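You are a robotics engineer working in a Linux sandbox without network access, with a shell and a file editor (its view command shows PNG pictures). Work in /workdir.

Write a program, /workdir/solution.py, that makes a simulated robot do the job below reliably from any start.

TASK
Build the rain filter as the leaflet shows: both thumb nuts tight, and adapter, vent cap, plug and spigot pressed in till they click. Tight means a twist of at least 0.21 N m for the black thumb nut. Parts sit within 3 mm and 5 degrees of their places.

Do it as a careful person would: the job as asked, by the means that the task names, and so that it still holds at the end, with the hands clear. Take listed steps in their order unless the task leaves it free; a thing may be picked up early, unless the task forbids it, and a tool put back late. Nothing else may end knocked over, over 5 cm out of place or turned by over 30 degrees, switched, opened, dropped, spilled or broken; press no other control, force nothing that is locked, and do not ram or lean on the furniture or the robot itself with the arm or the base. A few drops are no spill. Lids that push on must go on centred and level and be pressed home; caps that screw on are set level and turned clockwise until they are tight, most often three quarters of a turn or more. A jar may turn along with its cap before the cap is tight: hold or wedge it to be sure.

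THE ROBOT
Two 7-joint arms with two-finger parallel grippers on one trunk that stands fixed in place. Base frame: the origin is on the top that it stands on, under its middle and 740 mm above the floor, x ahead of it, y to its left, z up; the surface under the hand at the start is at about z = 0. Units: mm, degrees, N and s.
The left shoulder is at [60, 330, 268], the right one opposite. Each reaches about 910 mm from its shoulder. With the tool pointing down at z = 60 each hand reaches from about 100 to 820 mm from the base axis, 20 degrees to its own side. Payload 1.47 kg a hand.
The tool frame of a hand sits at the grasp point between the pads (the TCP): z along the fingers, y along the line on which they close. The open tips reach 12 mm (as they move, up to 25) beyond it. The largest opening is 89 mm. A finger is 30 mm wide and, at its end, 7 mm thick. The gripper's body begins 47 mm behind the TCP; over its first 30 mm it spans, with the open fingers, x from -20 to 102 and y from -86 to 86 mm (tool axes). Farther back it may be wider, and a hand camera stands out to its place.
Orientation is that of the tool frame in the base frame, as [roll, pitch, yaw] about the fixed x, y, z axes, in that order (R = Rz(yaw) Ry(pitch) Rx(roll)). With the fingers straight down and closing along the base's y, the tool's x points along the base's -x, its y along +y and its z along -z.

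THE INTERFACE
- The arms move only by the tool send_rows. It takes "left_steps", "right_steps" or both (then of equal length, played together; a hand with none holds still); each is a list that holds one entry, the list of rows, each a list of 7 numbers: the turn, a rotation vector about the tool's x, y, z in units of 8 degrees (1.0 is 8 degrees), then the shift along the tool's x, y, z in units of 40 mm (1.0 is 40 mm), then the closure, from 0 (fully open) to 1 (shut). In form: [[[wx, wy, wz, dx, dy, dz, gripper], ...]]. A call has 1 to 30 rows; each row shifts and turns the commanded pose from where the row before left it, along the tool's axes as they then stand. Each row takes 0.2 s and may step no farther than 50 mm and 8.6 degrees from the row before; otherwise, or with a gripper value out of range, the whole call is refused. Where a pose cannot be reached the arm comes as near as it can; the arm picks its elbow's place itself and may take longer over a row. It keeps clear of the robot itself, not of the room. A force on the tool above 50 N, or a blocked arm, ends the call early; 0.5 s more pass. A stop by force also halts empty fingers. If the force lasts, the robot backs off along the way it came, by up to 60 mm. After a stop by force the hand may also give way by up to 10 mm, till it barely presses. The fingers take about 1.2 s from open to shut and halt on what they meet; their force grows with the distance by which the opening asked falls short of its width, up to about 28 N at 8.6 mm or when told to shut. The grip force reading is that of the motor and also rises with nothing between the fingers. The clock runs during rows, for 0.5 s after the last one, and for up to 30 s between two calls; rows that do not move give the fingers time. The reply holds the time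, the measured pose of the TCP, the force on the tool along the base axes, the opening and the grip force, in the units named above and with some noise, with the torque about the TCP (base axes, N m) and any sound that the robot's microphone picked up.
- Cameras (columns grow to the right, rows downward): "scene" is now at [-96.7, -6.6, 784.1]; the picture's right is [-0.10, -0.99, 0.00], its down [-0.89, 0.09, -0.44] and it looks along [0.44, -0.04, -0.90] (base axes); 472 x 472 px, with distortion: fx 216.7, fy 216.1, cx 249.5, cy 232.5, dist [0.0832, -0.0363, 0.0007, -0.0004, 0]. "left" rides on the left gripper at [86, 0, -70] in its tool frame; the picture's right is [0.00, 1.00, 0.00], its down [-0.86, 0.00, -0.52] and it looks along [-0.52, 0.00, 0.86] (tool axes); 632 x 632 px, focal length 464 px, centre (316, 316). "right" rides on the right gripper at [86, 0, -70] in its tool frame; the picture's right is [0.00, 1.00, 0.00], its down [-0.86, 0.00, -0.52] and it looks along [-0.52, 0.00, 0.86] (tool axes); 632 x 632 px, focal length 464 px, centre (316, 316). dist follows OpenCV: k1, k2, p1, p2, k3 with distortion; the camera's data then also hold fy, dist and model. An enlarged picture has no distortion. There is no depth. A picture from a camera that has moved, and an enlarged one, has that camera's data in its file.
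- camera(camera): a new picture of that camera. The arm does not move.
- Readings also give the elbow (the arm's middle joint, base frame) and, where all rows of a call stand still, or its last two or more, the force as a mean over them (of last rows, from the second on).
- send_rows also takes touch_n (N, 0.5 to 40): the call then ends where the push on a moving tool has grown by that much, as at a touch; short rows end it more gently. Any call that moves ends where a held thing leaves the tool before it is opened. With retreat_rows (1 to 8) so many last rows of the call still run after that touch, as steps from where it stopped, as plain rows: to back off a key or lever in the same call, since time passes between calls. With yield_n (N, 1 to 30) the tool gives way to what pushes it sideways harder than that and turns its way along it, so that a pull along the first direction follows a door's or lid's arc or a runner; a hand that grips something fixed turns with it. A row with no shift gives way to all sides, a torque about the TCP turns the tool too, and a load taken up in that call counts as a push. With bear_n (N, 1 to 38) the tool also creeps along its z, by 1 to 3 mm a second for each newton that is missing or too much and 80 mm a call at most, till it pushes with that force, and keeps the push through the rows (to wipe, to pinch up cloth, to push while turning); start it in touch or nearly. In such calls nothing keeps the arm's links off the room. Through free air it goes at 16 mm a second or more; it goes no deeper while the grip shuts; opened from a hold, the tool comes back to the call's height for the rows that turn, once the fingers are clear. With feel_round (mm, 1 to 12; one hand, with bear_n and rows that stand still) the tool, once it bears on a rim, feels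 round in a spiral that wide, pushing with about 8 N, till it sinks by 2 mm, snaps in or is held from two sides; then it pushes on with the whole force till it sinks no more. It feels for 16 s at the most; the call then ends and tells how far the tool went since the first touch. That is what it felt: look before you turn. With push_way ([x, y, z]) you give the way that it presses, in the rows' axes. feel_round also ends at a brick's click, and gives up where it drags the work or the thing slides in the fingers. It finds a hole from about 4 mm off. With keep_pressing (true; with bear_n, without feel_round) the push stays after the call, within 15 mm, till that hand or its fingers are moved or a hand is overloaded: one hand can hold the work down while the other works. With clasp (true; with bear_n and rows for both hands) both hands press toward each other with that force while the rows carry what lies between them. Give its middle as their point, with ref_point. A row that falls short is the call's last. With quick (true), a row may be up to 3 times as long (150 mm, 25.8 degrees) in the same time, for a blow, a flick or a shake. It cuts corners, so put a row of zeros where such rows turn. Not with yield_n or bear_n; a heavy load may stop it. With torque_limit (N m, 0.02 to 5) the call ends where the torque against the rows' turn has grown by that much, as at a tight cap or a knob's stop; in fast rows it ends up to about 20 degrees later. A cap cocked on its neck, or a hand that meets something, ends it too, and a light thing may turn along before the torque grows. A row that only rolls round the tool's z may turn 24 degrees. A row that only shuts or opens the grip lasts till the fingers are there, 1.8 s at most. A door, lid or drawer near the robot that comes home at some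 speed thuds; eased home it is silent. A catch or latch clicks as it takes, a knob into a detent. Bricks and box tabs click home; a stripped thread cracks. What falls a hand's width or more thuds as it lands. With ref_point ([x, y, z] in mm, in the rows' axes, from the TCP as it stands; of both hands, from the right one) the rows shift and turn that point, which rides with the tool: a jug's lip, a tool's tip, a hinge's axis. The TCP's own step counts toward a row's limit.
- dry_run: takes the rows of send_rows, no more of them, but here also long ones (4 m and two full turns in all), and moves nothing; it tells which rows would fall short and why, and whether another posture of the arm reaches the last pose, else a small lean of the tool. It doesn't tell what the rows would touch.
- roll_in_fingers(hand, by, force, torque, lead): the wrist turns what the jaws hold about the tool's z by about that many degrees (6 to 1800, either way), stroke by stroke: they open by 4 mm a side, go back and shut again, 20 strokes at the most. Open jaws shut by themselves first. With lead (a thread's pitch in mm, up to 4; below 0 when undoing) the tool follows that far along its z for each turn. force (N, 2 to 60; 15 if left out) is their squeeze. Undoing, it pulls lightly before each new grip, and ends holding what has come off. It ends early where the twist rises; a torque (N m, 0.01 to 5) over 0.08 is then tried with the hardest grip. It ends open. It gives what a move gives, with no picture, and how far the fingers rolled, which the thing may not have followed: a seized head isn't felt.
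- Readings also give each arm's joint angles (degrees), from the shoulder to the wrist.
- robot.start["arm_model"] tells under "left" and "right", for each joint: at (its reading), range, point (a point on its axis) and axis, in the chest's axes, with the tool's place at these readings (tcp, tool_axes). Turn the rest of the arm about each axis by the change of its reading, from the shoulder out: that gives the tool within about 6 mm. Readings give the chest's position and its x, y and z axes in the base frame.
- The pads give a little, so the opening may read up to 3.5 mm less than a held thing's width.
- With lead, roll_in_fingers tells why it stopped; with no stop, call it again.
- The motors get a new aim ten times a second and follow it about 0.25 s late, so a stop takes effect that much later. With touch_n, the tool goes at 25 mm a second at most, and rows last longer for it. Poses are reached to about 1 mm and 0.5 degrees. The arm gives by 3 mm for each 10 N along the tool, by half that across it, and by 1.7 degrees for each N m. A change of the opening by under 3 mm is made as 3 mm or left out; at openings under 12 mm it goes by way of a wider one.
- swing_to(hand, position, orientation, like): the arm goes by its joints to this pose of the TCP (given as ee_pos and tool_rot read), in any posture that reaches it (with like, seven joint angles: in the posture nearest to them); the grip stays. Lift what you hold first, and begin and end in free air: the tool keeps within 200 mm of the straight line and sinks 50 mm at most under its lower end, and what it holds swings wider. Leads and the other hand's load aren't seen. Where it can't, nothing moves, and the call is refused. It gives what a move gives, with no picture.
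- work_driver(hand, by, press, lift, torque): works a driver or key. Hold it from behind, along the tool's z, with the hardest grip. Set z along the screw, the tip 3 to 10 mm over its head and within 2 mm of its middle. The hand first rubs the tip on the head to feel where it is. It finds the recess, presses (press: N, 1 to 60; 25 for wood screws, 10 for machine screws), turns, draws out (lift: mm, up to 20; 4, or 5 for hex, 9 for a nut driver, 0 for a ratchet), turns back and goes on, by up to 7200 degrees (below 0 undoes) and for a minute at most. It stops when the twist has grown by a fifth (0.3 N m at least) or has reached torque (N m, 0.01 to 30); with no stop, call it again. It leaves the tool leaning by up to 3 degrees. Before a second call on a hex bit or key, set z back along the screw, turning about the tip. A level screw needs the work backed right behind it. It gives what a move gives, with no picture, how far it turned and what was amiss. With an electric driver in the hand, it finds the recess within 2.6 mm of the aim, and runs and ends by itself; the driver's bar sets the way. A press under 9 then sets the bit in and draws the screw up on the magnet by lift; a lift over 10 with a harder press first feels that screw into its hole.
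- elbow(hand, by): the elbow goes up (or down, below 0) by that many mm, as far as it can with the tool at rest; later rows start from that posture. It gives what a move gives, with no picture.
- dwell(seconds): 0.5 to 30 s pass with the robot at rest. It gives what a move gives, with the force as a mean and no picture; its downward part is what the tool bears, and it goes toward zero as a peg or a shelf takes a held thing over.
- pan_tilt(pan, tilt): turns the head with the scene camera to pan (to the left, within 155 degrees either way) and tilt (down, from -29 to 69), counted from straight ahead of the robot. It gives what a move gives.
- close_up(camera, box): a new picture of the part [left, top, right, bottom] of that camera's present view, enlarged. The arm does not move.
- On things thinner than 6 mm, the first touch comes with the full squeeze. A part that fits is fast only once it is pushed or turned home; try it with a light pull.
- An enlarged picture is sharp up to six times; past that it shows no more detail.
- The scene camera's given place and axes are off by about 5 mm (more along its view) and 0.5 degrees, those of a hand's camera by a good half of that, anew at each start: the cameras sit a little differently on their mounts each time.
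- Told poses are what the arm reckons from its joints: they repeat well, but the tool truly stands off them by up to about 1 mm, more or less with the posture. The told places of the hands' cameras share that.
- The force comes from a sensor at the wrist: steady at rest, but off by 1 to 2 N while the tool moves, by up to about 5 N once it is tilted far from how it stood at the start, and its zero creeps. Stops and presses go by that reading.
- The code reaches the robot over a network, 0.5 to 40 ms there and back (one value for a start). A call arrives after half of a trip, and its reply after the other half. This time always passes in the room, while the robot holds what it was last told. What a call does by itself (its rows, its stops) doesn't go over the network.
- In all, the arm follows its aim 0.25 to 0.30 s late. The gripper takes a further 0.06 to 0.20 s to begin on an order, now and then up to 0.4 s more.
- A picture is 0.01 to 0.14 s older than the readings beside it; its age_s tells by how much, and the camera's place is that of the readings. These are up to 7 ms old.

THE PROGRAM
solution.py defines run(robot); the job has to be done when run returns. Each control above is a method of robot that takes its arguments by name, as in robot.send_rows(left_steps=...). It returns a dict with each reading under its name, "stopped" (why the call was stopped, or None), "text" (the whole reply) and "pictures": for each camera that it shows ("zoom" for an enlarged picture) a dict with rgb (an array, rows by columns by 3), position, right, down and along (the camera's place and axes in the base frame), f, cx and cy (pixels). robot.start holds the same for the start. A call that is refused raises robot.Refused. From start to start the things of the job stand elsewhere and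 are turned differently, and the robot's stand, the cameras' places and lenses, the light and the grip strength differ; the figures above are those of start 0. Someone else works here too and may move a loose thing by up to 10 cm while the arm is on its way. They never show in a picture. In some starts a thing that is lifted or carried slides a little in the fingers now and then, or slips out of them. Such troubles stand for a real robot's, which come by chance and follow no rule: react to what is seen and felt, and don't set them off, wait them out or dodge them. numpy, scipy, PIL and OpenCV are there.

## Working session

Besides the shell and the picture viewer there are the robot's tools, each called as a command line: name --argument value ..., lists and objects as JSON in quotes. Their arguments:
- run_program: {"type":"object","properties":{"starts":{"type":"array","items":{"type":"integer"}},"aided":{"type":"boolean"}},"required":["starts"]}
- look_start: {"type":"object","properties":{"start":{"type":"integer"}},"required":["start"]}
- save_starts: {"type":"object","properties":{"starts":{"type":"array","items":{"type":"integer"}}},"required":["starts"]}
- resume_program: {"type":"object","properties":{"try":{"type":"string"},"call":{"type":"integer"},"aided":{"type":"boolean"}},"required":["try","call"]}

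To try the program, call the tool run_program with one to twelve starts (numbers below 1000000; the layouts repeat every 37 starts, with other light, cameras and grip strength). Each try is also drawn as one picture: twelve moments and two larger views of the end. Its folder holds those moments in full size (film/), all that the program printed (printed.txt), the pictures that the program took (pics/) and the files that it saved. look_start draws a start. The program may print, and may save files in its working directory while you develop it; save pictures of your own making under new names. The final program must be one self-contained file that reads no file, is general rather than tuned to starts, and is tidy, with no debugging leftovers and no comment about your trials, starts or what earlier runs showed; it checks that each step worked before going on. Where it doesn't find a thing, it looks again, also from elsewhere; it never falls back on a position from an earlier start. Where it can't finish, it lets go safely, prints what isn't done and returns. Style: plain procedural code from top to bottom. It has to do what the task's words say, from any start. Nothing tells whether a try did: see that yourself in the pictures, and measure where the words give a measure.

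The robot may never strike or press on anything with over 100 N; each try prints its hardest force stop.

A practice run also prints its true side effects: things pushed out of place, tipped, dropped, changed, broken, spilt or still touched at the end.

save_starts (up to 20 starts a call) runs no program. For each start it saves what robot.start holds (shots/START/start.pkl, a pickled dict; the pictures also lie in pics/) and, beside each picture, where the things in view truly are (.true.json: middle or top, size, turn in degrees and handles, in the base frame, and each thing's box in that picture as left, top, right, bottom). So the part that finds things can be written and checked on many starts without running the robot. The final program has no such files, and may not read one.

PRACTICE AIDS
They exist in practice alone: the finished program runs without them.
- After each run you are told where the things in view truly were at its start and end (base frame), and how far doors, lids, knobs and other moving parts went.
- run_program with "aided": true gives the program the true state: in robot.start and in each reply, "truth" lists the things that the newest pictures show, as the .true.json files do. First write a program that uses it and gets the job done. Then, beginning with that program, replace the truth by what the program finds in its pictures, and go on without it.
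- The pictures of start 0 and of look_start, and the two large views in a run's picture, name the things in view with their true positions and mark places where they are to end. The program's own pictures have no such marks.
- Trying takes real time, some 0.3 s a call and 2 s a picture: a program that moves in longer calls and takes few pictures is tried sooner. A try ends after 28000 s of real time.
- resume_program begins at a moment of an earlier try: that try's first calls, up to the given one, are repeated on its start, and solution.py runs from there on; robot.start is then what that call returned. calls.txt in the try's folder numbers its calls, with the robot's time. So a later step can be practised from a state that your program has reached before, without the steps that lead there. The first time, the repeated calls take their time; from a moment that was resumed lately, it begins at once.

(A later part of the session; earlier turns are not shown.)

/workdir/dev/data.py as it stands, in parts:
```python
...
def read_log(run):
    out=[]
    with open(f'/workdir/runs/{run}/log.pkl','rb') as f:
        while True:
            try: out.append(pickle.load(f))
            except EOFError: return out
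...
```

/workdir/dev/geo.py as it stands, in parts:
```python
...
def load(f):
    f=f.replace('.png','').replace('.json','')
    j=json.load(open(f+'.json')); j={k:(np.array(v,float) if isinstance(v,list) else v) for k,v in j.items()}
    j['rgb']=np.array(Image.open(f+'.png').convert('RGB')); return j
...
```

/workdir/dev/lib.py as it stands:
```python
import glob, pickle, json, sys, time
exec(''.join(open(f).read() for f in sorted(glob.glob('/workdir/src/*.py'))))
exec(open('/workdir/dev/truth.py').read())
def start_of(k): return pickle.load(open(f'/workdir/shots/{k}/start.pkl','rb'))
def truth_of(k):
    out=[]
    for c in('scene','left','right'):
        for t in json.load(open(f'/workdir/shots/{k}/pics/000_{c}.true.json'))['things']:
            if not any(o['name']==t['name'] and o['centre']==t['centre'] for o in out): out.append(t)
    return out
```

View /workdir/runs/015_start2/film.png

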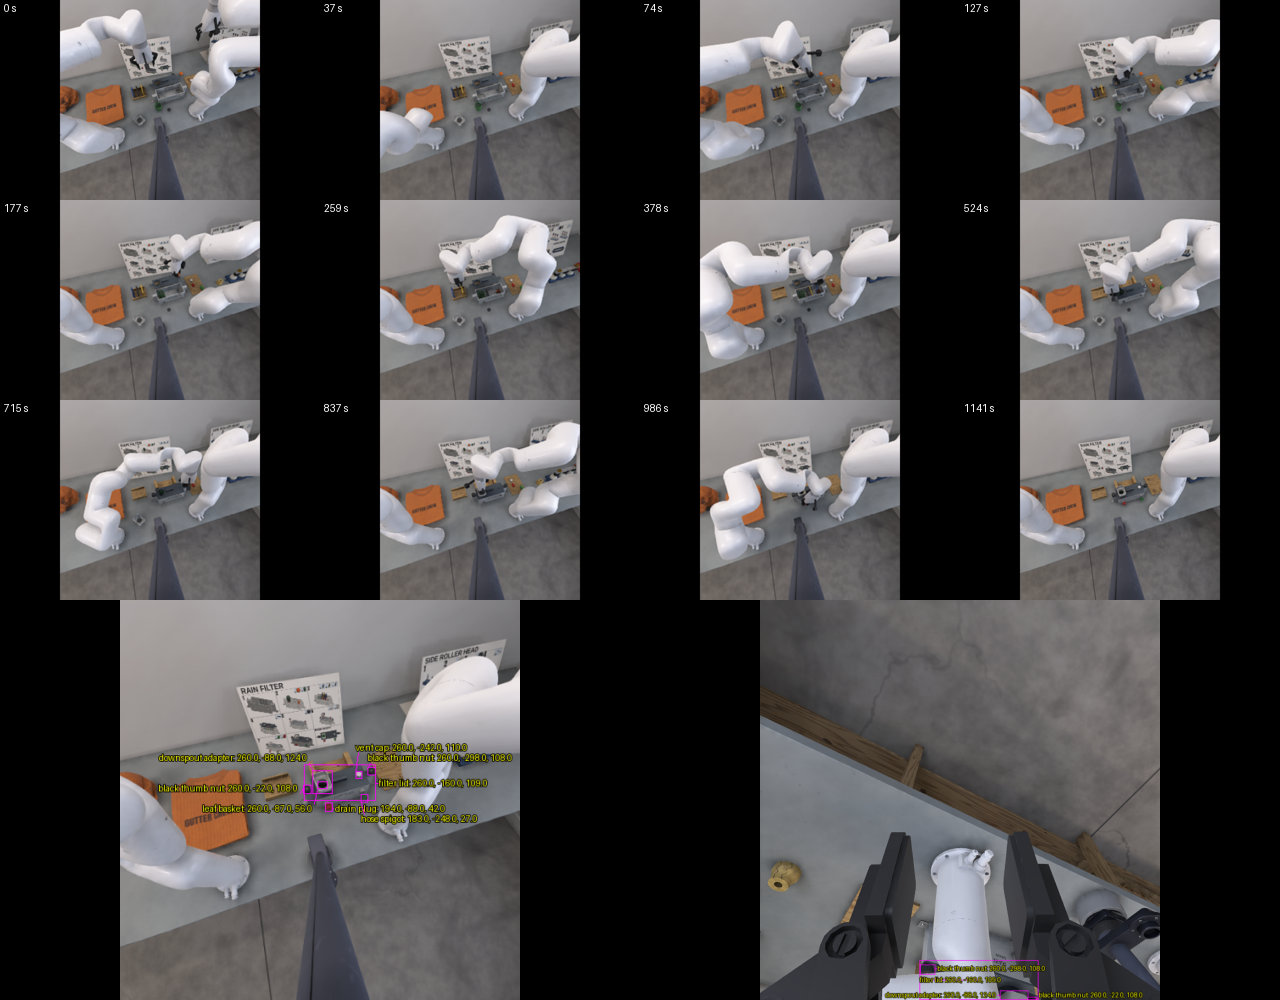

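```bash
cd /workdir && cat > dev/calls.py <<'EOF'
import sys,pickle,numpy as np
np.set_printoptions(precision=1,suppress=True,linewidth=200)
run,a,b=sys.argv[1],int(sys.argv[2]),int(sys.argv[3]); who=sys.argv[4] if len(sys.argv)>4 else None
import glob
run=glob.glob(f'/workdir/runs/{run}')[0]
h='right'
with open(run+'/log.pkl','rb') as f:
    while True:
        try: n,name,arg,r=pickle.load(f)
        except EOFError: break
        h=arg.get('hand') or ('left' if 'left_steps' in arg else 'right' if 'right_steps' in arg else h)
        if a<=n<=b:
            T=[(t['centre'],round(t['tilt']),round(t['yaw'])) for t in r.get('truth',[]) if who and who in t['name']]
            if name=='camera': print(n,'camera',*T); continue
            if 'refused' in r: print(n,name,r); continue
            rows=np.array(arg[h+'_steps'][0]) if name=='send_rows' else None
            d=f"{len(rows)}r {rows[:,:3].sum(0)*8} {rows[:,3:6].sum(0)*40} g{88.8*(1-rows[-1,6]):.0f}" if rows is not None else name
            o={k:v for k,v in arg.items() if 'steps' not in k and k not in('hand','position','orientation','like','push_way')}
            print(n,f"{r['time_s']:.0f}",h[0],d,o or '','|',np.array(r[h+'_ee_pos']),'F',np.array(r.get(h+'_mean force',r[h+'_force'])),'T',r[h+'_ft_torque'],'w',r[h+'_grip_width'],r[h+'_grasp_force'],r.get('heard') or '',(r['stopped'] or '')[:110],*T)
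EOF
python3 dev/calls.py 015_start0 531 567 adapter | cut -c1-260; echo; python3 dev/calls.py 015_start2 720 734 spigot | cut -c1-330; grep -n -A22 "MOUNT adapter" runs/015_start2/printed.txt | cut -c1-130
```

```text
531 camera ([260.0, 11.0, 125.0], 0, -90)
532 802 r 2r [ 0.2 -0.1 -0.2] [-1.   0.3  0.2] g71  | [259.8  11.8 194.3] F [0.3 0.3 0.5] T [-0.05, 0.05, 0.0] w 70.8 0.2   ([260.0, 11.0, 125.0], 0, -90)
533 803 r 2r [-0.3 -0.2 -0.2] [-1.   0.2  0.2] g71  | [259.9   9.7 193.8] F [0.2 0.5 0.5] T [-0.06, 0.03, -0.01] w 70.8 0.0   ([260.0, 11.0, 125.0], 0, -90)
534 804 r 2r [ 0.2 -0.1  0.4] [ 1.1  0.1 -0.3] g71  | [260.   11.3 194.2] F [0.2 0.4 0.4] T [-0.04, 0.03, -0.01] w 70.8 0.1   ([260.0, 11.0, 125.0], 0, -90)
535 805 r 2r [-0.3  0.2 -0.1] [-0.5 -0.   0.1] g71  | [259.7  11.1 194. ] F [0.1 0.3 0.4] T [-0.03, 0.02, 0.0] w 70.8 0.0   ([260.0, 11.0, 125.0], 0, -90)
536 808 r 9r [ 0.2 -0.2 -0.1] [-0.3  0.2 24.9] g71 {'touch_n': 5.0} | [260.3  10.5 168.7] F [0.2 0.5 0.4] T [-0.07, 0.04, 0.0] w 70.8 0.1   ([260.0, 11.0, 125.0], 0, -90)
537 809 r 3r [0. 0. 0.] [0. 0. 0.] g71  | [260.1  10.5 168.7] F [0.3 0.5 0.5] T [-0.06, 0.03, 0.01] w 70.8 0.0   ([260.0, 11.0, 125.0], 0, -90)
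538 810 r 3r [-0.3  0.3 -0.1] [ 0.4 -0.1  8.6] g71 {'touch_n': 5.0} | [260.4  11.5 164.4] F [-0.2  0.   1.7] T [-0.07, 0.08, 0.0] w 71.2 0.8  stopped in row 3 (right hand): the force on the tool changed by as much as was asked; the commanded pose now l ([261.0
539 811 r 3r [0. 0. 0.] [-0.1 -0.1  2.5] g71  | [260.5  11.3 164.3] F [-0.4  0.6  3.7] T [-0.08, 0.1, 0.0] w 71.2 0.5   ([261.0, 11.0, 125.0], 0, -91)
540 812 r 3r [0. 0. 0.] [ 0.  -0.1  2.5] g71  | [260.6  11.6 163.7] F [-1.4 -1.3  9. ] T [-0.15, 0.21, 0.0] w 72.0 2.8   ([261.0, 11.0, 125.0], 0, -91)
541 814 r 3r [0. 0. 0.] [-0.4 -0.3  2.5] g71  | [260.6  11.9 163.5] F [-1.1 -2.2 11.8] T [-0.23, 0.24, 0.02] w 72.4 5.7   ([260.0, 12.0, 125.0], 0, -91)
542 816 r 3r [0. 0. 0.] [-0.5 -0.3  2.5] g71  | [261.6  12.4 163.5] F [-0.8 -2.  14.1] T [-0.23, 0.18, 0.01] w 70.8 7.0   ([260.0, 12.0, 125.0], 0, -91)
543 818 r 3r [0. 0. 0.] [-0.5 -0.2  2.5] g71  | [264.9  13.1 161.8] F [ 2.3 -1.4 16.1] T [-0.14, -0.14, 0.0] w 66.4 1.3  stopped in row 3 (right hand): the held thing left the tool; the commanded pose is now the measured one ([260.0, 12.0, 125.0], 2, -91)
544 820 r 3r [0. 0. 0.] [-0.4  0.6 -3.9] g71  | [264.2  12.  162.7] F [2.  0.5 0.4] T [-0.06, -0.09, 0.01] w 71.2 0.1   ([260.0, 11.0, 127.0], 2, -90)
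545 821 r 2r [ 1.7 -0.8 -0.3] [-1.1 -4.1 -6.5] g71  | [259.1  11.5 169.2] F [0.2 0.4 0.5] T [-0.04, 0.03, 0.0] w 71.6 0.2   ([261.0, 11.0, 125.0], 0, -90)
546 822 r 4r [0. 0. 0.] [ -0.   0. -60.] g71  | [260.3  10.8 229.1] F [0.3 0.5 0.4] T [-0.06, 0.05, -0.01] w 71.6 0.1   ([261.0, 11.0, 125.0], 0, -90)
547 824 l swing_to  | [-258.4  514.2  391.7] F [ 0.8 -0.3  0.2] T [0.04, 0.13, -0.01] w 38.4 0.1   ([261.0, 11.0, 125.0], 0, -90)
548 825 r 1r [0. 0. 0.] [0. 0. 0.] g48  | [260.3  10.8 228.8] F [0.3 0.5 0.5] T [-0.05, 0.06, -0.01] w 48.4 0.1   ([261.0, 11.0, 125.0], 0, -90)
549 828 r swing_to  | [259.9  10.5 234.1] F [0.2 0.4 0.6] T [-0.05, 0.04, 0.0] w 48.4 0.0   ([261.0, 11.0, 125.0], 0, -90)
550 828 r 1r [0. 0. 0.] [0. 0. 0.] g48  | [260.1  10.5 234. ] F [0.2 0.5 0.5] T [-0.04, 0.03, 0.0] w 48.4 0.1   ([261.0, 11.0, 125.0], 0, -90)
551 830 r 3r [-0.2  0.2  0.2] [-0.  -0.2 35.2] g48  | [260.1  11.1 199. ] F [0.1 0.5 0.6] T [-0.07, 0.03, 0.0] w 48.4 0.1   ([261.0, 11.0, 125.0], 0, -90)
552 camera ([261.0, 11.0, 125.0], 0, -90)
553 831 r 2r [ 0.1  0.1 -0.4] [ 0.4  0.  -0.1] g48  | [260.4  11.  199.2] F [0.2 0.4 0.4] T [-0.04, 0.04, 0.0] w 48.4 0.0   ([261.0, 11.0, 125.0], 0, -90)
554 832 r 2r [ 0.2 -0.4  0.1] [ 0.1 -0.1  0.1] g48  | [260.4  11.2 199.1] F [0.1 0.5 0.7] T [-0.06, 0.02, 0.0] w 48.4 0.0   ([261.0, 11.0, 125.0], 0, -90)
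555 832 r 2r [-0.4  0.1  0.1] [ 0.1  0.1 -0. ] g48  | [260.4  11.3 199. ] F [0.3 0.5 0.6] T [-0.06, 0.05, 0.0] w 48.4 0.1   ([261.0, 11.0, 125.0], 0, -90)
556 834 r 2r [ 0.1  0.1 -0.4] [ 0.1  0.2 -0.1] g48  | [260.4  11.3 199. ] F [0.2 0.4 0.5] T [-0.03, 0.03, 0.0] w 48.4 0.0   ([261.0, 11.0, 125.0], 0, -90)
557 836 r 9r [0.1 0.1 0.1] [ 0.1  0.2 24.9] g48 {'touch_n': 5.0} | [260.5  10.8 173.7] F [0.2 0.6 0.6] T [-0.07, 0.03, 0.01] w 48.4 0.0   ([261.0, 11.0, 125.0], 0, -90)
558 837 r 3r [0. 0. 0.] [0. 0. 0.] g48  | [260.6  10.9 174. ] F [0.1 0.7 0.6] T [-0.09, 0.02, 0.0] w 48.4 0.2   ([261.0, 11.0, 125.0], 0, -90)
559 838 r 3r [-0.4  0.1  0.1] [-0.1 -0.2  8.9] g48 {'touch_n': 5.0} | [261.   11.4 169.2] F [-0.3  0.3  1.6] T [-0.07, 0.04, 0.0] w 48.8 0.2  stopped in row 3 (right hand): the force on the tool changed by as much as was asked; the commanded pose now l ([261.0
560 839 r 3r [0. 0. 0.] [-0.1  0.1  2.5] g48  | [261.   11.4 168.9] F [-0.7  0.8  4.5] T [-0.18, 0.07, 0.01] w 48.8 1.0   ([261.0, 11.0, 125.0], 0, -90)
561 841 r 3r [0. 0. 0.] [-0.1 -0.   2.5] g48  | [261.1  12.4 168.4] F [-0.9  0.5  8.7] T [0.06, 0.08, 0.0] w 46.4 3.6   ([260.0, 11.0, 125.0], 0, -91)
562 842 r 3r [0. 0. 0.] [-0.2  0.   2.5] g48  | [261.4  12.9 168.4] F [-0.3  0.4  3.8] T [-0.07, 0.02, -0.01] w 48.4 0.0  stopped in row 1 (right hand): the held thing left the tool; the commanded pose is now the measured one ([260.0, 11.0, 125.0], 0, -90)
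563 843 r 3r [0. 0. 0.] [-0.1  0.1 -0.8] g48  | [261.5  13.2 168.5] F [-0.1  0.5  3.7] T [-0.05, 0.04, -0.01] w 48.4 0.1   ([260.0, 11.0, 125.0], 0, -90)
564 844 r 3r [0. 0. 0.] [-0.   0.  -0.8] g48  | [261.6  13.4 168.9] F [0.2 1.1 1.9] T [-0.07, 0.05, 0.0] w 48.4 0.1   ([260.0, 11.0, 125.0], 1, -90)
565 846 r 2r [-0.4  0.1 -0.1] [-1.1  2.3 -5.2] g48  | [260.1  10.3 174. ] F [0.3 0.5 0.6] T [-0.06, 0.05, 0.0] w 48.4 0.0   ([260.0, 11.0, 125.0], 0, -90)
566 847 r 5r [0. 0. 0.] [  0.   0. -60.] g48  | [259.9   9.8 233.9] F [0.2 0.4 0.6] T [-0.05, 0.03, 0.0] w 48.4 0.1   ([260.0, 11.0, 125.0], 0, -90)
567 850 r swing_to  | [ 452.1 -279.   273.7] F [0.3 0.6 0.7] T [-0.07, 0.06, 0.0] w 48.4 0.2   ([260.0, 11.0, 125.0], 0, -90)

720 1057 r 2r [-0.1 -0.  -0.1] [ 0.2 -0.9  0.2] g17  | [ 153.8 -230.    79.9] F [ 0.3  0.  -0.6] T [-0.01, 0.07, -0.08] w 25.3 27.5   ([161.0, -241.0, 60.0], 90, -90)
721 camera ([161.0, -241.0, 60.0], 90, -90)
722 1059 r 2r [ 0.4 -0.2  0.4] [ 8.2 -0.   0.2] g17  | [ 161.9 -230.6   79.7] F [ 0.4 -0.4 -0.7] T [0.04, 0.07, -0.08] w 25.3 27.7   ([169.0, -242.0, 60.0], 90, -90)
723 camera ([169.0, -242.0, 60.0], 90, -90)
724 1061 r 2r [-0.1 -0.   0. ] [-1.6  0.7 -0.5] g17  | [ 160.5 -229.8   80.6] F [-0.1 -0.1 -0.8] T [0.0, 0.01, -0.04] w 25.3 27.3   ([168.0, -241.0, 61.0], 90, -90)
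725 1062 r 2r [-0.1 -0.   0. ] [-0.2  1.   0.6] g17  | [ 160.2 -231.7   80.5] F [ 0.4 -0.2 -0.8] T [0.01, 0.08, -0.08] w 25.3 26.6   ([167.0, -243.0, 61.0], 90, -91)
726 1063 r 2r [-0.1 -0.   0. ] [ 0.1 -0.6 -0.4] g17  | [ 160.5 -230.7   80.5] F [ 0.3 -0.1 -0.7] T [-0.01, 0.08, -0.08] w 25.3 27.4   ([167.0, -242.0, 61.0], 90, -90)
727 1064 r 2r [0.4 0.1 0.1] [-0.2  0.2  0.1] g17  | [ 160.5 -230.9   80.4] F [ 0.4  0.2 -0.8] T [-0.05, 0.08, -0.09] w 25.3 27.1   ([167.0, -242.0, 61.0], 90, -91)
728 1065 r 3r [0. 0. 0.] [0. 0. 0.] g17  | [ 160.5 -230.8   80.4] F [ 0.3 -0.  -0.8] T [0.0, 0.08, -0.08] w 25.3 27.5   ([167.0, -242.0, 61.0], 90, -91)
729 1067 r 7r [-0.1  0.2 -0.4] [20.8  0.1 -0.4] g17 {'touch_n': 5.0} | [ 173.4 -230.7   79.7] F [ 0.4 -0.3 -1.1] T [0.02, 0.05, -0.05] w 25.3 27.4  stopped in row 6 (right hand): the force on the tool changed by as much as was asked; the commanded pose now l ([180.0, -242.0, 60.0], 90, -90)
730 1078 r 3r [0. 0. 0.] [0. 0. 0.] g17 {'bear_n': 8, 'feel_round': 3} | [ 177.7 -230.4   79.7] F [-6.8  0.5 -0. ] T [0.02, 0.16, -0.13] w 25.3 27.5  stopped in row 3 (right hand): it sank and bears again, or is held from two sides; the commanded pose is now t ([184.0, -242.0, 60.0], 89, -89)
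731 1079 r 3r [0. 0. 0.] [-1.8 -0.  -0.1] g17  | [ 176.  -230.3   79.9] F [ 0.7  0.3 -2.3] T [0.05, 0.11, -0.09] w 25.3 27.4   ([182.0, -242.0, 60.0], 89, -89)
732 1080 r 1r [0. 0. 0.] [0. 0. 0.] g38  | [ 176.  -230.3   79.9] F [ 0.5 -0.3 -0.8] T [0.03, 0.15, -0.12] w 38.1 0.1   ([182.0, -249.0, 27.0], 177, -87)
733 1082 r 5r [0. 0. 0.] [  0.  -0. -60.] g38  | [ 178.7 -199.   131. ] F [ 0.3 -0.3 -0.6] T [0.03, 0.07, -0.08] w 38.1 0.1   ([183.0, -248.0, 27.0], 180, -87)
734 camera ([183.0, -248.0, 27.0], 180, -87)
145:[500 763s] == MOUNT adapter
146-[500 763s]   plan right lean 0 span 57.8 open 80 cost 3.3 staged False 0.2s
147-[511 787s]   find adapter n=1 0.51 0.1s at [120.9 139.9  21.3] err [-0.1 -0.1 -0.7] tilt 0/0
148-[513 788s]   find adapter n=2 0.49 0.4s at [121.  139.9  21.2] err [ 0.  -0.1 -0.8] tilt 0/0
149-[518 795s]   feel short -0.1 F [ 0.1 -0.2 -0.1] 
150-[521 798s]   took w=58.1 at [121.7 139.9  91.4] err [ 0.7 -0.1 -0.6] tilt 0/0
151-[528 806s]   hold [0.4 0.1 0.1] at [259.7 -86.8 159.2] err [-0.3  0.2 -0.8] tilt 0/0
152-[528 806s]   housing 0.58 [ 259.3 -159.9   -0.3] 0.02
153-[531 809s]   hold [0.4 0.  0. ] at [259.5 -87.7 143.7] err [ 0.5  0.3 -0.3] tilt 0/0
154-[531 809s]   housing 0.55 [ 259.4 -159.7   -0.4] 0.06
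155-[537 818s]   feel short 4.0 F [ 0.1 -0.8  0.4] 
156-[540 821s]   housing 0.57 [ 259.2 -159.7   -0.6] 0.03
157-[540 821s]   seat [0.6 0.4 0.1] at [259.2 -87.2 124. ] err [-0.8 -0.2 -1. ] tilt 0/0
158-[548 831s]   housing 0.53 [ 260.1 -159.5   -0.3] 0.19
159-[553 837s]   feel short 0.2 F [ 0.3 -0.2  0.1] 
160-[555 840s]   feel short 4.6 F [ 0.3 -0.1  1. ] 
161-[564 851s]   housing 0.53 [ 259.5 -159.6   -0.3] 0.19
162-[564 851s]   seat [0.6 0.8 0.4] at [259.4 -86.9 122.8] err [-0.6  1.1 -1.2] tilt 0/0
163-[564 851s] == MOUNT vent cap
164-[564 851s]   plan right lean 0 span 24 open 46 cost 4.2 staged False 0.3s
165-[570 857s]   find vent cap n=1 0.66 0.1s at [ 346.7 -407.9   17.5] err [-0.3  0.1 -0.5] tilt 0/0
166-[575 861s]   find vent cap n=2 0.65 0.1s at [ 346.8 -407.9   17.4] err [-0.2  0.1 -0.6] tilt 0/0
167-[580 868s]   feel short 0.1 F [ 1.   0.  -0.6] 
```

```bash
cd /workdir && python3 dev/calls.py 015_start2 554 563 adapter | cut -c1-230; sed -n 167,200p runs/015_start2/printed.txt | cut -c1-120; python3 dev/calls.py 015_start2 684 694 plug | cut -c1-230; python3 - <<'EOF'
exec(open('dev/data.py').read())
log=read_log('015_start0')
for n,name,a,r in log:
    if n in(538,539,543): print(n,r['text'][:900],'\n')
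EOF
```

```text
554 838 r 3r [0. 0. 0.] [0. 0. 0.] g71  | [259.8 -87.7 169.5] F [ 0.3 -0.1 -0.1] T [-0.01, 0.07, -0.01] w 70.0 0.0   ([260.0, -87.0, 125.0], 0, -90)
555 840 r 4r [ 0.3  0.2 -0.3] [0.6 0.1 9.5] g71 {'touch_n': 5.0} | [260.3 -87.  164.6] F [ 0.3 -0.1  1. ] T [-0.02, 0.05, -0.01] w 70.0 0.1  stopped in row 4 (right hand): the force on the tool changed by as much as was asked; the
556 841 r 3r [0. 0. 0.] [0.  0.  2.5] g71  | [260.6 -86.9 164.4] F [-0.1 -1.1  3.9] T [-0.07, 0.08, 0.0] w 70.4 0.2   ([260.0, -87.0, 125.0], 0, -89)
557 842 r 3r [0. 0. 0.] [-0.2 -0.1  2.5] g71  | [260.7 -87.  163.7] F [ 0.4 -2.3  8.8] T [-0.12, 0.06, 0.0] w 71.3 2.4   ([260.0, -87.0, 125.0], 0, -89)
558 843 r 3r [0. 0. 0.] [-0.4  0.   2.5] g71  | [261.2 -86.9 163.2] F [-0.1 -4.  13.2] T [-0.16, 0.18, 0.0] w 71.9 4.8   ([260.0, -87.0, 125.0], 0, -90)
559 845 r 3r [0. 0. 0.] [-0.8 -0.1  2.5] g71  | [261.5 -86.8 162. ] F [-1.  -2.7 14.1] T [-0.09, 0.23, -0.02] w 74.4 5.3   ([260.0, -87.0, 125.0], 0, -89)
560 847 r 3r [0. 0. 0.] [-0.5 -0.3  2.5] g71  | [261.8 -86.8 161.7] F [-1.3 -3.3 18.8] T [-0.11, 0.2, -0.01] w 70.4 6.1 snap  ([260.0, -88.0, 124.0], 0, -89)
561 848 r 3r [0. 0. 0.] [-0.7 -0.4 -4.7] g71  | [262.  -87.2 162.6] F [ 1.1 -0.3  1.2] T [0.0, 0.09, 0.01] w 71.9 0.0  stopped in row 2 (right hand): the held thing left the tool; the commanded pose is now the measured one ([260.0
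562 849 r 2r [ 1.1 -0.5  0.3] [ 0.2 -1.9 -6.4] g71  | [260.  -86.7 168.2] F [ 0.7 -0.2 -0.2] T [0.03, 0.12, -0.01] w 71.9 0.0   ([260.0, -88.0, 124.0], 0, -89)
563 851 r 4r [0. 0. 0.] [  0.  -0. -60.] g71  | [260.2 -87.7 228.3] F [-0.1 -0.2 -0.3] T [0.04, 0.01, -0.02] w 71.9 0.1   ([260.0, -88.0, 124.0], 0, -89)
[580 868s]   feel short 0.1 F [ 1.   0.  -0.6] 
[583 871s]   took w=23.5 at [ 345.8 -407.5   87.8] err [-0.2  0.5 -0.2] tilt 0/0
[585 873s]   hold [0.6 1.9 0.6] at [ 259.3 -241.1  144. ] err [-1.7  0.9 -2. ] tilt 1/0
[585 873s]   housing 0.53 [ 258.8 -159.7    0.1] 0.26
[587 874s]   hold [0.6 0.1 0. ] at [ 259.3 -240.8  126. ] err [-1.7  0.2 -2. ] tilt 0/0
[587 874s]   housing 0.49 [ 258.8 -159.8    0.3] 0.24
[593 881s]   feel short 8.5 F [-1.4  1.8 -0.3] 
[598 893s]   housing 0.58 [ 259.1 -159.5    0.2] 0.21
[598 893s]   seat [0.9 0.6 0.2] at [ 259.8 -240.9  111.1] err [-1.2  0.1 -0.9] tilt 0/0
[609 915s]   housing 0.55 [ 260.2 -159.2    0. ] -0.02
[614 921s]   feel short -0.1 F [ 0.1  0.7 -0.4] 
[616 924s]   feel short 4.6 F [0.3 0.8 0.6] 
[632 942s]   housing 0.55 [ 260.2 -159.1   -0.2] -0.03
[632 942s]   seat [0.9 0.6 0. ] at [ 260.6 -240.5  109.1] err [ 0.6  1.5 -0.9] tilt 0/0
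[632 942s] == MOUNT plug
[632 942s]   plan left lean 90 span 26 open 33 cost 7.3 staged False 2.8s
[639 954s]   find plug n=1 0.65 0.1s at [ 291.5 -402.2   19.6] err [ 0.5  0.8 -1.4] tilt 90/90
[641 955s]   find plug n=2 0.71 0.2s at [ 291.6 -402.2   19.6] err [ 0.6  0.8 -1.4] tilt 90/90
[646 961s]   feel short 0.0 F [0.2 0.9 0.3] 
[649 965s]   took w=25.5 at [ 291.8 -402.    89.2] err [ 0.8 -0.  -0.8] tilt 90/90
[655 972s]   hold [0.6 0.  0.1] at [168.3 -87.2  42. ] err [ 1.3  0.8 -1. ] tilt 90/90
[655 972s]   housing 0.59 [ 260.1 -159.4   -0.3] -0.02
[659 975s]   hold [0.6 0.  0.1] at [175.8 -87.9  41.7] err [ 1.8  1.1 -0.3] tilt 90/90
[659 975s]   housing 0.54 [ 260.6 -159.6   -0.3] 0.00
[665 982s]   feel short 2.6 F [-4.3  0.9 -3.1] 
[670 988s]   housing 0.50 [ 260.7 -159.7   -0.3] 0.11
[670 988s]   seat [0.7 0.7 0.4] at [193.3 -87.9  41.9] err [ 0.3  0.1 -0.1] tilt 90/90
[677 995s]   housing 0.53 [ 261.  -159.1   -0.4] 0.16
[682 1002s]   feel short 0.1 F [-0.2  0.7 -0.5] 
[684 1005s]   feel short 4.2 F [-1.3  0.8 -0.6] 
[695 1017s]   housing 0.51 [ 261.4 -159.3   -0.4] 0.12
[695 1017s]   seat [0.6 0.4 0.1] at [195.5 -87.5  41.8] err [ 1.5  0.5 -0.2] tilt 90/90
[695 1017s] == MOUNT spigot
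[695 1017s]   plan right lean -90 span 26 open 48 cost 9.4 staged False 2.8s
684 1005 l 4r [-0.2  0.2 -0.2] [-8.8 -0.7  2.5] g0 {'touch_n': 5.0} | [153.8 -87.8  60.1] F [-1.3  0.8 -0.6] T [-0.08, -0.03, -0.02] w 0.0 22.0  stopped in row 4 (left hand): the force on the tool changed by as much as was asked; 
685 1006 l 3r [0. 0. 0.] [-2.4  0.   0.9] g0  | [154.1 -87.8  60.2] F [-4.2  0.7 -0.6] T [-0.11, 0.02, -0.03] w 0.0 22.0   ([193.0, -88.0, 42.0], 90, -90)
686 1007 l 3r [0. 0. 0.] [-2.4 -0.   0.8] g0  | [154.3 -88.   60.2] F [-9.2  1.3 -0.1] T [-0.1, 0.13, -0.02] w 0.0 22.1   ([193.0, -88.0, 42.0], 90, -90)
687 1008 l 3r [0. 0. 0.] [-2.4  0.1  0.7] g0  | [154.5 -88.   60.3] F [-13.1   1.2   0.1] T [-0.09, 0.19, -0.01] w 0.0 22.1   ([193.0, -88.0, 42.0], 90, -90)
688 1009 l 3r [0. 0. 0.] [-2.4  0.1  0.7] g0  | [155.5 -87.7  60.7] F [-15.5   1.8   1. ] T [-0.07, 0.21, 0.01] w 0.0 22.0 snap  ([194.0, -88.0, 42.0], 90, -90)
689 1010 l 3r [0. 0. 0.] [ 3.5  0.2 -1.6] g0  | [155.4 -87.8  60.6] F [-10.4   0.8   0.1] T [-0.05, 0.15, 0.0] w 0.0 21.5   ([194.0, -88.0, 42.0], 90, -90)
690 1012 l 3r [0. 0. 0.] [ 2.3  0.  -1. ] g0  | [155.1 -87.8  60.5] F [-5.   0.1 -0.2] T [-0.08, 0.09, -0.02] w 0.0 22.5   ([194.0, -88.0, 42.0], 90, -90)
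691 1013 l 3r [0. 0. 0.] [ 1.1 -0.2 -0.5] g0  | [155.  -87.8  60.5] F [-3.1 -0.6 -0.2] T [-0.1, 0.08, -0.05] w 0.0 22.1   ([194.0, -88.0, 42.0], 90, -90)
692 1014 l 3r [0. 0. 0.] [ 0.6 -0.3 -0.3] g0  | [155.  -87.9  60.5] F [-2.7  1.   0. ] T [-0.07, 0.08, 0.01] w 0.0 21.7   ([194.0, -88.0, 42.0], 90, -90)
693 1015 l 2r [ 0.1 -0.4  0.1] [ 5.9  0.4 -1. ] g0  | [149.8 -87.3  59.3] F [ 0.1  0.5 -0.6] T [-0.07, -0.02, -0.02] w 0.0 22.8   ([194.0, -88.0, 42.0], 90, -90)
694 1017 l 5r [0. 0. 0.] [ -0.   0. -60.] g0  | [128.8 -87.1 116. ] F [-0.3  0.6 -0.5] T [-0.09, -0.06, -0.02] w 0.0 22.6   ([194.0, -88.0, 42.0], 90, -90)
538 time_s: 810.0
left_ee_pos: [-258.4, 514.2, 391.7]
left_tool_rot: [180.0, 0.0, 149.8]
left_force: [0.6, -0.4, 0.3]
left_ft_torque: [0.06, 0.1, -0.01]
left_grip_width: 38.4
left_grasp_force: 0.1
left_joint angles: [-144.6, -20.0, -4.2, 110.0, -1.4, 90.0, 1.3]
left_elbow: [99.1, 297.1, 561.1]
right_ee_pos: [260.4, 11.5, 164.4]
right_tool_rot: [179.8, -0.2, 90.0]
right_force: [-0.2, 0.0, 1.7]
right_ft_torque: [-0.07, 0.08, 0.0]
right_grip_width: 71.2
right_grasp_force: 0.8
right_joint angles: [59.6, -9.5, 0.0, 138.4, -0.1, 50.8, -30.3]
right_elbow: [62.0, -326.9, 565.9]
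right joints allow a turn about the tool's z of: [210.0, -150.0]
chest position: [0.1, 0.1, 268.0]
chest axes: [[1.0, 0.0, 0.0], [0.0, 1.0, 0.0], [0.0, 0.0, 1.0]]
head pan, tilt: [-5.8, 63.8]
stopped in row 3 (right hand): the force on the tool changed by as much as was asked; the commanded pose now lies on the row's line, as 

539 time_s: 811.2
left_ee_pos: [-258.4, 514.2, 391.7]
left_tool_rot: [180.0, 0.0, 149.8]
left_force: [0.6, -0.3, 0.3]
left_mean force: [0.62, -0.32, 0.25]
left_ft_torque: [0.04, 0.1, -0.01]
left_grip_width: 38.4
left_grasp_force: 0.0
left_joint angles: [-144.6, -20.0, -4.2, 110.0, -1.4, 90.0, 1.3]
left_elbow: [99.1, 297.1, 561.1]
right_ee_pos: [260.5, 11.3, 164.3]
right_tool_rot: [179.7, -0.4, 90.0]
right_force: [-0.4, 0.6, 3.8]
right_mean force: [-0.37, 0.62, 3.67]
right_ft_torque: [-0.08, 0.1, 0.0]
right_grip_width: 71.2
right_grasp_force: 0.5
right_joint angles: [59.6, -9.6, 0.0, 138.6, 0.0, 50.6, -30.3]
right_elbow: [61.0, -326.9, 566.0]
right joints allow a turn about the tool's z of: [210.0, -150.0]
chest position: [0.1, 0.1, 268.0]
chest axes: [[1.0, 0.0, 0.0], [0.0, 1.0, 0.0], [0.0, 0.0, 1.0]]
head pan, tilt: [-5.8, 63.8] 

543 time_s: 818.4
left_ee_pos: [-258.4, 514.2, 391.7]
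left_tool_rot: [180.0, 0.0, 149.8]
left_force: [0.5, -0.4, 0.2]
left_mean force: [0.63, -0.27, 0.27]
left_ft_torque: [0.06, 0.09, -0.01]
left_grip_width: 38.4
left_grasp_force: 0.2
left_joint angles: [-144.6, -20.0, -4.2, 110.0, -1.4, 90.0, 1.3]
left_elbow: [99.1, 297.1, 561.1]
right_ee_pos: [264.9, 13.1, 161.8]
right_tool_rot: [178.1, -1.0, 89.9]
right_force: [0.7, -1.1, 6.6]
right_mean force: [2.31, -1.44, 16.13]
right_ft_torque: [-0.14, -0.14, 0.0]
right_grip_width: 66.4
right_grasp_force: 1.3
right_joint angles: [59.1, -9.6, 0.5, 139.4, -1.4, 48.4, -29.3]
right_elbow: [61.0, -327.0, 566.0]
right joints allow a turn about the tool's z of: [210.0, -150.0]
chest position: [0.1, 0.1, 268.0]
chest axes: [[1.0, 0.0, 0.0001], [0.0, 1.0, 0.0], [-0.0001, 0.0, 1.0]]
head pan, tilt: [-5.8, 63.8]
stopped in row 3 (right hand): the held thing left 
```

```bash
cd /workdir && python3 dev/calls.py 015_start5 640 691 adapter | cut -c1-250 | tail -42
```

```text
650 937 l 3r [0. 0. 0.] [ 0.6 -0.7  2.4] g71  | [262.3  20.5 162.7] F [ 3.8  2.  12.9] T [-0.01, -0.25, 0.07] w 69.2 4.6   ([259.0, 12.0, 125.0], 2, 90)
651 939 l 3r [0. 0. 0.] [ 0.2 -0.6  2.5] g71  | [263.8  20.8 160.6] F [ 3.6  1.7 13.1] T [0.03, -0.17, 0.06] w 73.6 5.7   ([259.0, 13.0, 125.0], 0, 89)
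652 940 l 3r [0. 0. 0.] [ 0.3 -0.6  2.5] g71  | [262.4  21.5 157. ] F [ 0.1  1.4 13.7] T [0.09, 0.33, 0.04] w 69.7 4.1   ([259.0, 12.0, 125.0], 2, 86)
653 942 l 3r [0. 0. 0.] [0.3 0.  2.5] g71  | [260.9  20.9 155.3] F [-0.7  0.8 13.6] T [0.03, 0.43, 0.04] w 73.6 5.6   ([260.0, 13.0, 125.0], 1, 87)
654 944 l 3r [0. 0. 0.] [-1.1  0.3 -3.3] g71  | [261.3  21.3 158.3] F [-0.1 -1.3  8.9] T [0.01, 0.18, 0.06] w 65.1 0.1   ([259.0, 13.0, 125.0], 3, 88)
655 946 l 3r [0. 0. 0.] [-0.3  0.1 -2.3] g71  | [260.7  23.3 153.6] F [ 1.3 -2.1  5.5] T [0.04, 0.01, 0.02] w 79.6 0.1   ([259.0, 13.0, 126.0], 4, 88)
656 947 l 3r [0. 0. 0.] [ 0.1 -0.2 -1.5] g71  | [261.1  21.6 158.4] F [ 1.1 -1.9  4.4] T [0.02, 0.07, 0.04] w 67.2 0.1   ([259.0, 13.0, 125.0], 2, 87)
657 949 l 3r [0. 0. 0.] [ 0.2 -0.2 -1.2] g71  | [261.   22.4 157.8] F [ 0.6 -0.7  1.9] T [0.03, 0.05, 0.04] w 71.3 1.1   ([259.0, 13.0, 125.0], 1, 86)
658 950 l 2r [-0.3 -0.1  0.1] [ -3.5   1.7 -14. ] g71  | [258.7  23.3 169.9] F [ 0.7  0.1 -0.4] T [0.01, 0.1, 0.04] w 66.5 0.1  stopped in row 2 (left hand): the held thing left the tool; the commanded pose is now the measured one ([258.0, 13.0, 131.
659 951 l 5r [ 0.1 -0.1 -0.2] [  0.9  -0.7 -62.8] g71  | [259.6   5.8 230.5] F [ 0.6  0.  -0.7] T [0.02, 0.07, 0.03] w 71.5 0.0   ([260.0, -5.0, 193.0], 1, 86)
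660 953 r swing_to  | [-258.  -514.1  391.8] F [-0.2 -1.4 -0.4] T [0.21, -0.02, 0.0] w 48.3 0.0   ([260.0, -5.0, 193.0], 1, 86)
661 954 l swing_to  | [260.   18.1 229.2] F [ 0.3 -0.5 -0.3] T [0.11, 0.06, 0.01] w 71.5 0.1   ([261.0, -10.0, 202.0], 29, 86)
662 955 l 1r [0. 0. 0.] [0. 0. 0.] g71  | [259.9  18.2 230.4] F [ 0.4 -0.5 -0.4] T [0.11, 0.08, 0.0] w 71.5 0.0   ([261.0, -10.0, 203.0], 29, 86)
663 956 l 3r [0.1 0.2 0.2] [-0.4  0.5 35.1] g71  | [259.5  10.6 195.6] F [ 0.5 -0.4 -0.6] T [0.08, 0.09, 0.0] w 71.5 0.1   ([260.0, -18.0, 169.0], 29, 86)
664 957 l 2r [ 0.1 -0.2  0.2] [ 1.   0.2 -0.5] g71  | [259.2   9.5 196.7] F [ 0.3 -0.5 -0.5] T [0.09, 0.06, 0.01] w 71.5 0.1   ([260.0, -19.0, 170.0], 29, 85)
665 camera ([260.0, -19.0, 170.0], 29, 85)
666 958 l 2r [-0.4 -0.2 -0.5] [-0.4 -0.1  0.3] g71  | [259.4   9.5 196.6] F [ 0.3 -0.2 -0.5] T [0.05, 0.06, 0.01] w 71.5 0.0   ([260.0, -19.0, 169.0], 29, 86)
667 959 l 2r [ 0.1 -0.2  0.2] [-0.4  0.1  0.2] g71  | [259.3   9.6 196.2] F [ 0.3 -0.2 -0.4] T [0.06, 0.06, 0.0] w 71.5 0.0   ([260.0, -18.0, 169.0], 29, 86)
668 960 l 2r [0.1 0.3 0.2] [-0.2 -0.  -0.2] g71  | [259.3   9.7 196.2] F [ 0.4 -0.1 -0.3] T [0.05, 0.07, 0.0] w 71.5 0.1   ([260.0, -18.0, 169.0], 29, 85)
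669 961 l 2r [ 0.2 -0.2 -0.3] [-0.1 -0.  -0.1] g71  | [259.4  10.  196. ] F [ 0.5  0.1 -0.3] T [0.01, 0.09, -0.01] w 71.5 0.1   ([260.0, -18.0, 169.0], 29, 86)
670 963 l 9r [ 0.1 -0.2  0.2] [ 0.2  0.1 24.8] g71 {'touch_n': 5.0} | [259.3   3.7 172.8] F [0.5 0.6 2.5] T [-0.01, 0.02, 0.02] w 72.0 0.0   ([260.0, -24.0, 146.0], 27, 86)
671 964 l 3r [0. 0. 0.] [0. 0. 0.] g71  | [259.2   4.  172.5] F [0.9 0.7 2.5] T [0.01, 0.08, 0.0] w 72.0 0.0   ([260.0, -24.0, 146.0], 28, 86)
672 966 l 4r [-0.1  0.2  0.2] [-1.9 -0.1  9.2] g71 {'touch_n': 5.0} | [258.7   3.7 161.9] F [ 0.3  0.  -0.7] T [0.04, 0.08, 0.0] w 71.5 0.1   ([258.0, -27.0, 141.0], 39, 86)
673 967 l 3r [0. 0. 0.] [-0.5  0.1  2.4] g71  | [259.3   3.2 160.5] F [ 0.3 -0.6  0.6] T [-0.01, 0.08, 0.0] w 71.5 0.2   ([259.0, -27.0, 139.0], 40, 86)
674 968 l 3r [0. 0. 0.] [-0.4  0.1  2.5] g71  | [259.3   2.8 158.4] F [ 0.4 -0.2  2.8] T [-0.02, 0.07, 0.01] w 71.5 0.0   ([259.0, -28.0, 139.0], 39, 86)
675 970 l 3r [0. 0. 0.] [-0.5  0.1  2.5] g71  | [258.5   2.9 156.4] F [0.1 1.1 4.1] T [0.09, 0.06, 0.0] w 72.0 0.3   ([259.0, -27.0, 140.0], 41, 88)
676 971 l 3r [0. 0. 0.] [-0.7  0.2  2.4] g71  | [259.2   3.  156.2] F [0.3 1.9 7.2] T [0.05, 0.18, 0.0] w 72.0 1.7   ([259.0, -27.0, 140.0], 42, 88)
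677 973 l 3r [0. 0. 0.] [-0.9  0.1  2.3] g71  | [259.2   3.2 155. ] F [-0.7  2.7  9.1] T [0.13, 0.29, -0.07] w 73.1 5.5   ([260.0, -27.0, 140.0], 42, 89)
678 975 l 3r [0. 0. 0.] [-0.1  0.4 -1.7] g71  | [258.5   3.7 155. ] F [0.  2.7 7.4] T [0.15, -0.08, 0.03] w 73.6 4.8   ([259.0, -26.0, 140.0], 44, 90)
679 976 l 3r [0. 0. 0.] [-0.2  0.2 -1.3] g71  | [259.1   4.  156.4] F [0.5 3.2 7.9] T [0.05, 0.11, -0.02] w 69.2 2.4   ([259.0, -26.0, 140.0], 44, 90)
680 977 l 3r [0. 0. 0.] [-0.3  0.1 -1.5] g71  | [258.5   5.2 156.5] F [0.7 1.6 4.4] T [-0.01, 0.04, 0.02] w 68.3 0.2   ([259.0, -25.0, 141.0], 46, 90)
681 978 l 2r [-0.1  0.1 -0. ] [  5.6  -0.8 -14.7] g71  | [258.5   3.9 169.6] F [ 0.5 -0.4 -0.2] T [0.09, 0.1, -0.01] w 71.5 0.1  stopped in row 2 (left hand): the held thing left the tool; the commanded pose is now the measured one ([259.0, -26.0, 15
682 979 l 5r [-0.4 -0.1 -0. ] [  1.1  -1.  -62.3] g71  | [259.3  19.4 230.6] F [ 0.7 -0.2 -0.6] T [0.05, 0.11, -0.01] w 71.5 0.1   ([260.0, -11.0, 214.0], 43, 90)
683 981 r swing_to  | [-258.  -514.1  391.8] F [-0.2 -1.5 -0.4] T [0.22, -0.03, -0.01] w 48.3 0.1   ([259.0, -11.0, 213.0], 43, 90)
684 982 l 1r [0. 0. 0.] [0. 0. 0.] g48  | [259.2  19.3 230.3] F [ 0.7 -0.1 -0.3] T [0.03, 0.1, 0.0] w 48.3 0.0   ([248.0, 13.0, 131.0], 32, 90)
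685 985 l swing_to  | [267.5  12.2 235.1] F [ 0.4  0.3 -0.5] T [-0.03, 0.06, 0.0] w 48.3 0.1   ([239.0, 13.0, 137.0], 62, 90)
686 986 l 1r [0. 0. 0.] [0. 0. 0.] g48  | [267.3  12.3 234.8] F [ 0.3  0.2 -0.5] T [-0.01, 0.04, 0.0] w 48.3 0.0   ([239.0, 13.0, 137.0], 62, 90)
687 987 l 3r [-0.2  0.2  0.1] [-0.4 -0.1 35.2] g48  | [257.8  12.9 201.2] F [0.1 0.2 1.7] T [0.03, 0.03, 0.0] w 48.8 0.3   ([239.0, 13.0, 137.0], 62, 90)
688 camera ([239.0, 13.0, 137.0], 62, 90)
689 988 l 2r [ 0.2 -0.4  0.1] [-1.2  0.3  0.4] g48  | [257.   12.4 201.1] F [-0.1  0.7  0.9] T [0.17, 0.22, -0.03] w 48.8 0.7   ([239.0, 13.0, 137.0], 62, 90)
690 989 l 2r [-0.1  0.2 -0.3] [-0.5 -0.1  0.2] g48  | [275.9 -25.6 280.3] F [ 1.7 -1.3  8.1] T [0.38, 0.11, -0.14] w 49.2 0.8 thud stopped in row 2 (left hand): the force on the tool passed its limit at 105 N (the readings are from after the ([-80.0,
691 991 l 5r [12.1 -1.5 -2.7] [  1.3 -43.7  41.1] g48  | [262.3  18.2 219.4] F [ 0.5 -0.1 -0.2] T [0.03, 0.08, 0.0] w 48.1 0.1 thud  ([129.0, 142.0, -715.0], 12, 102)
```

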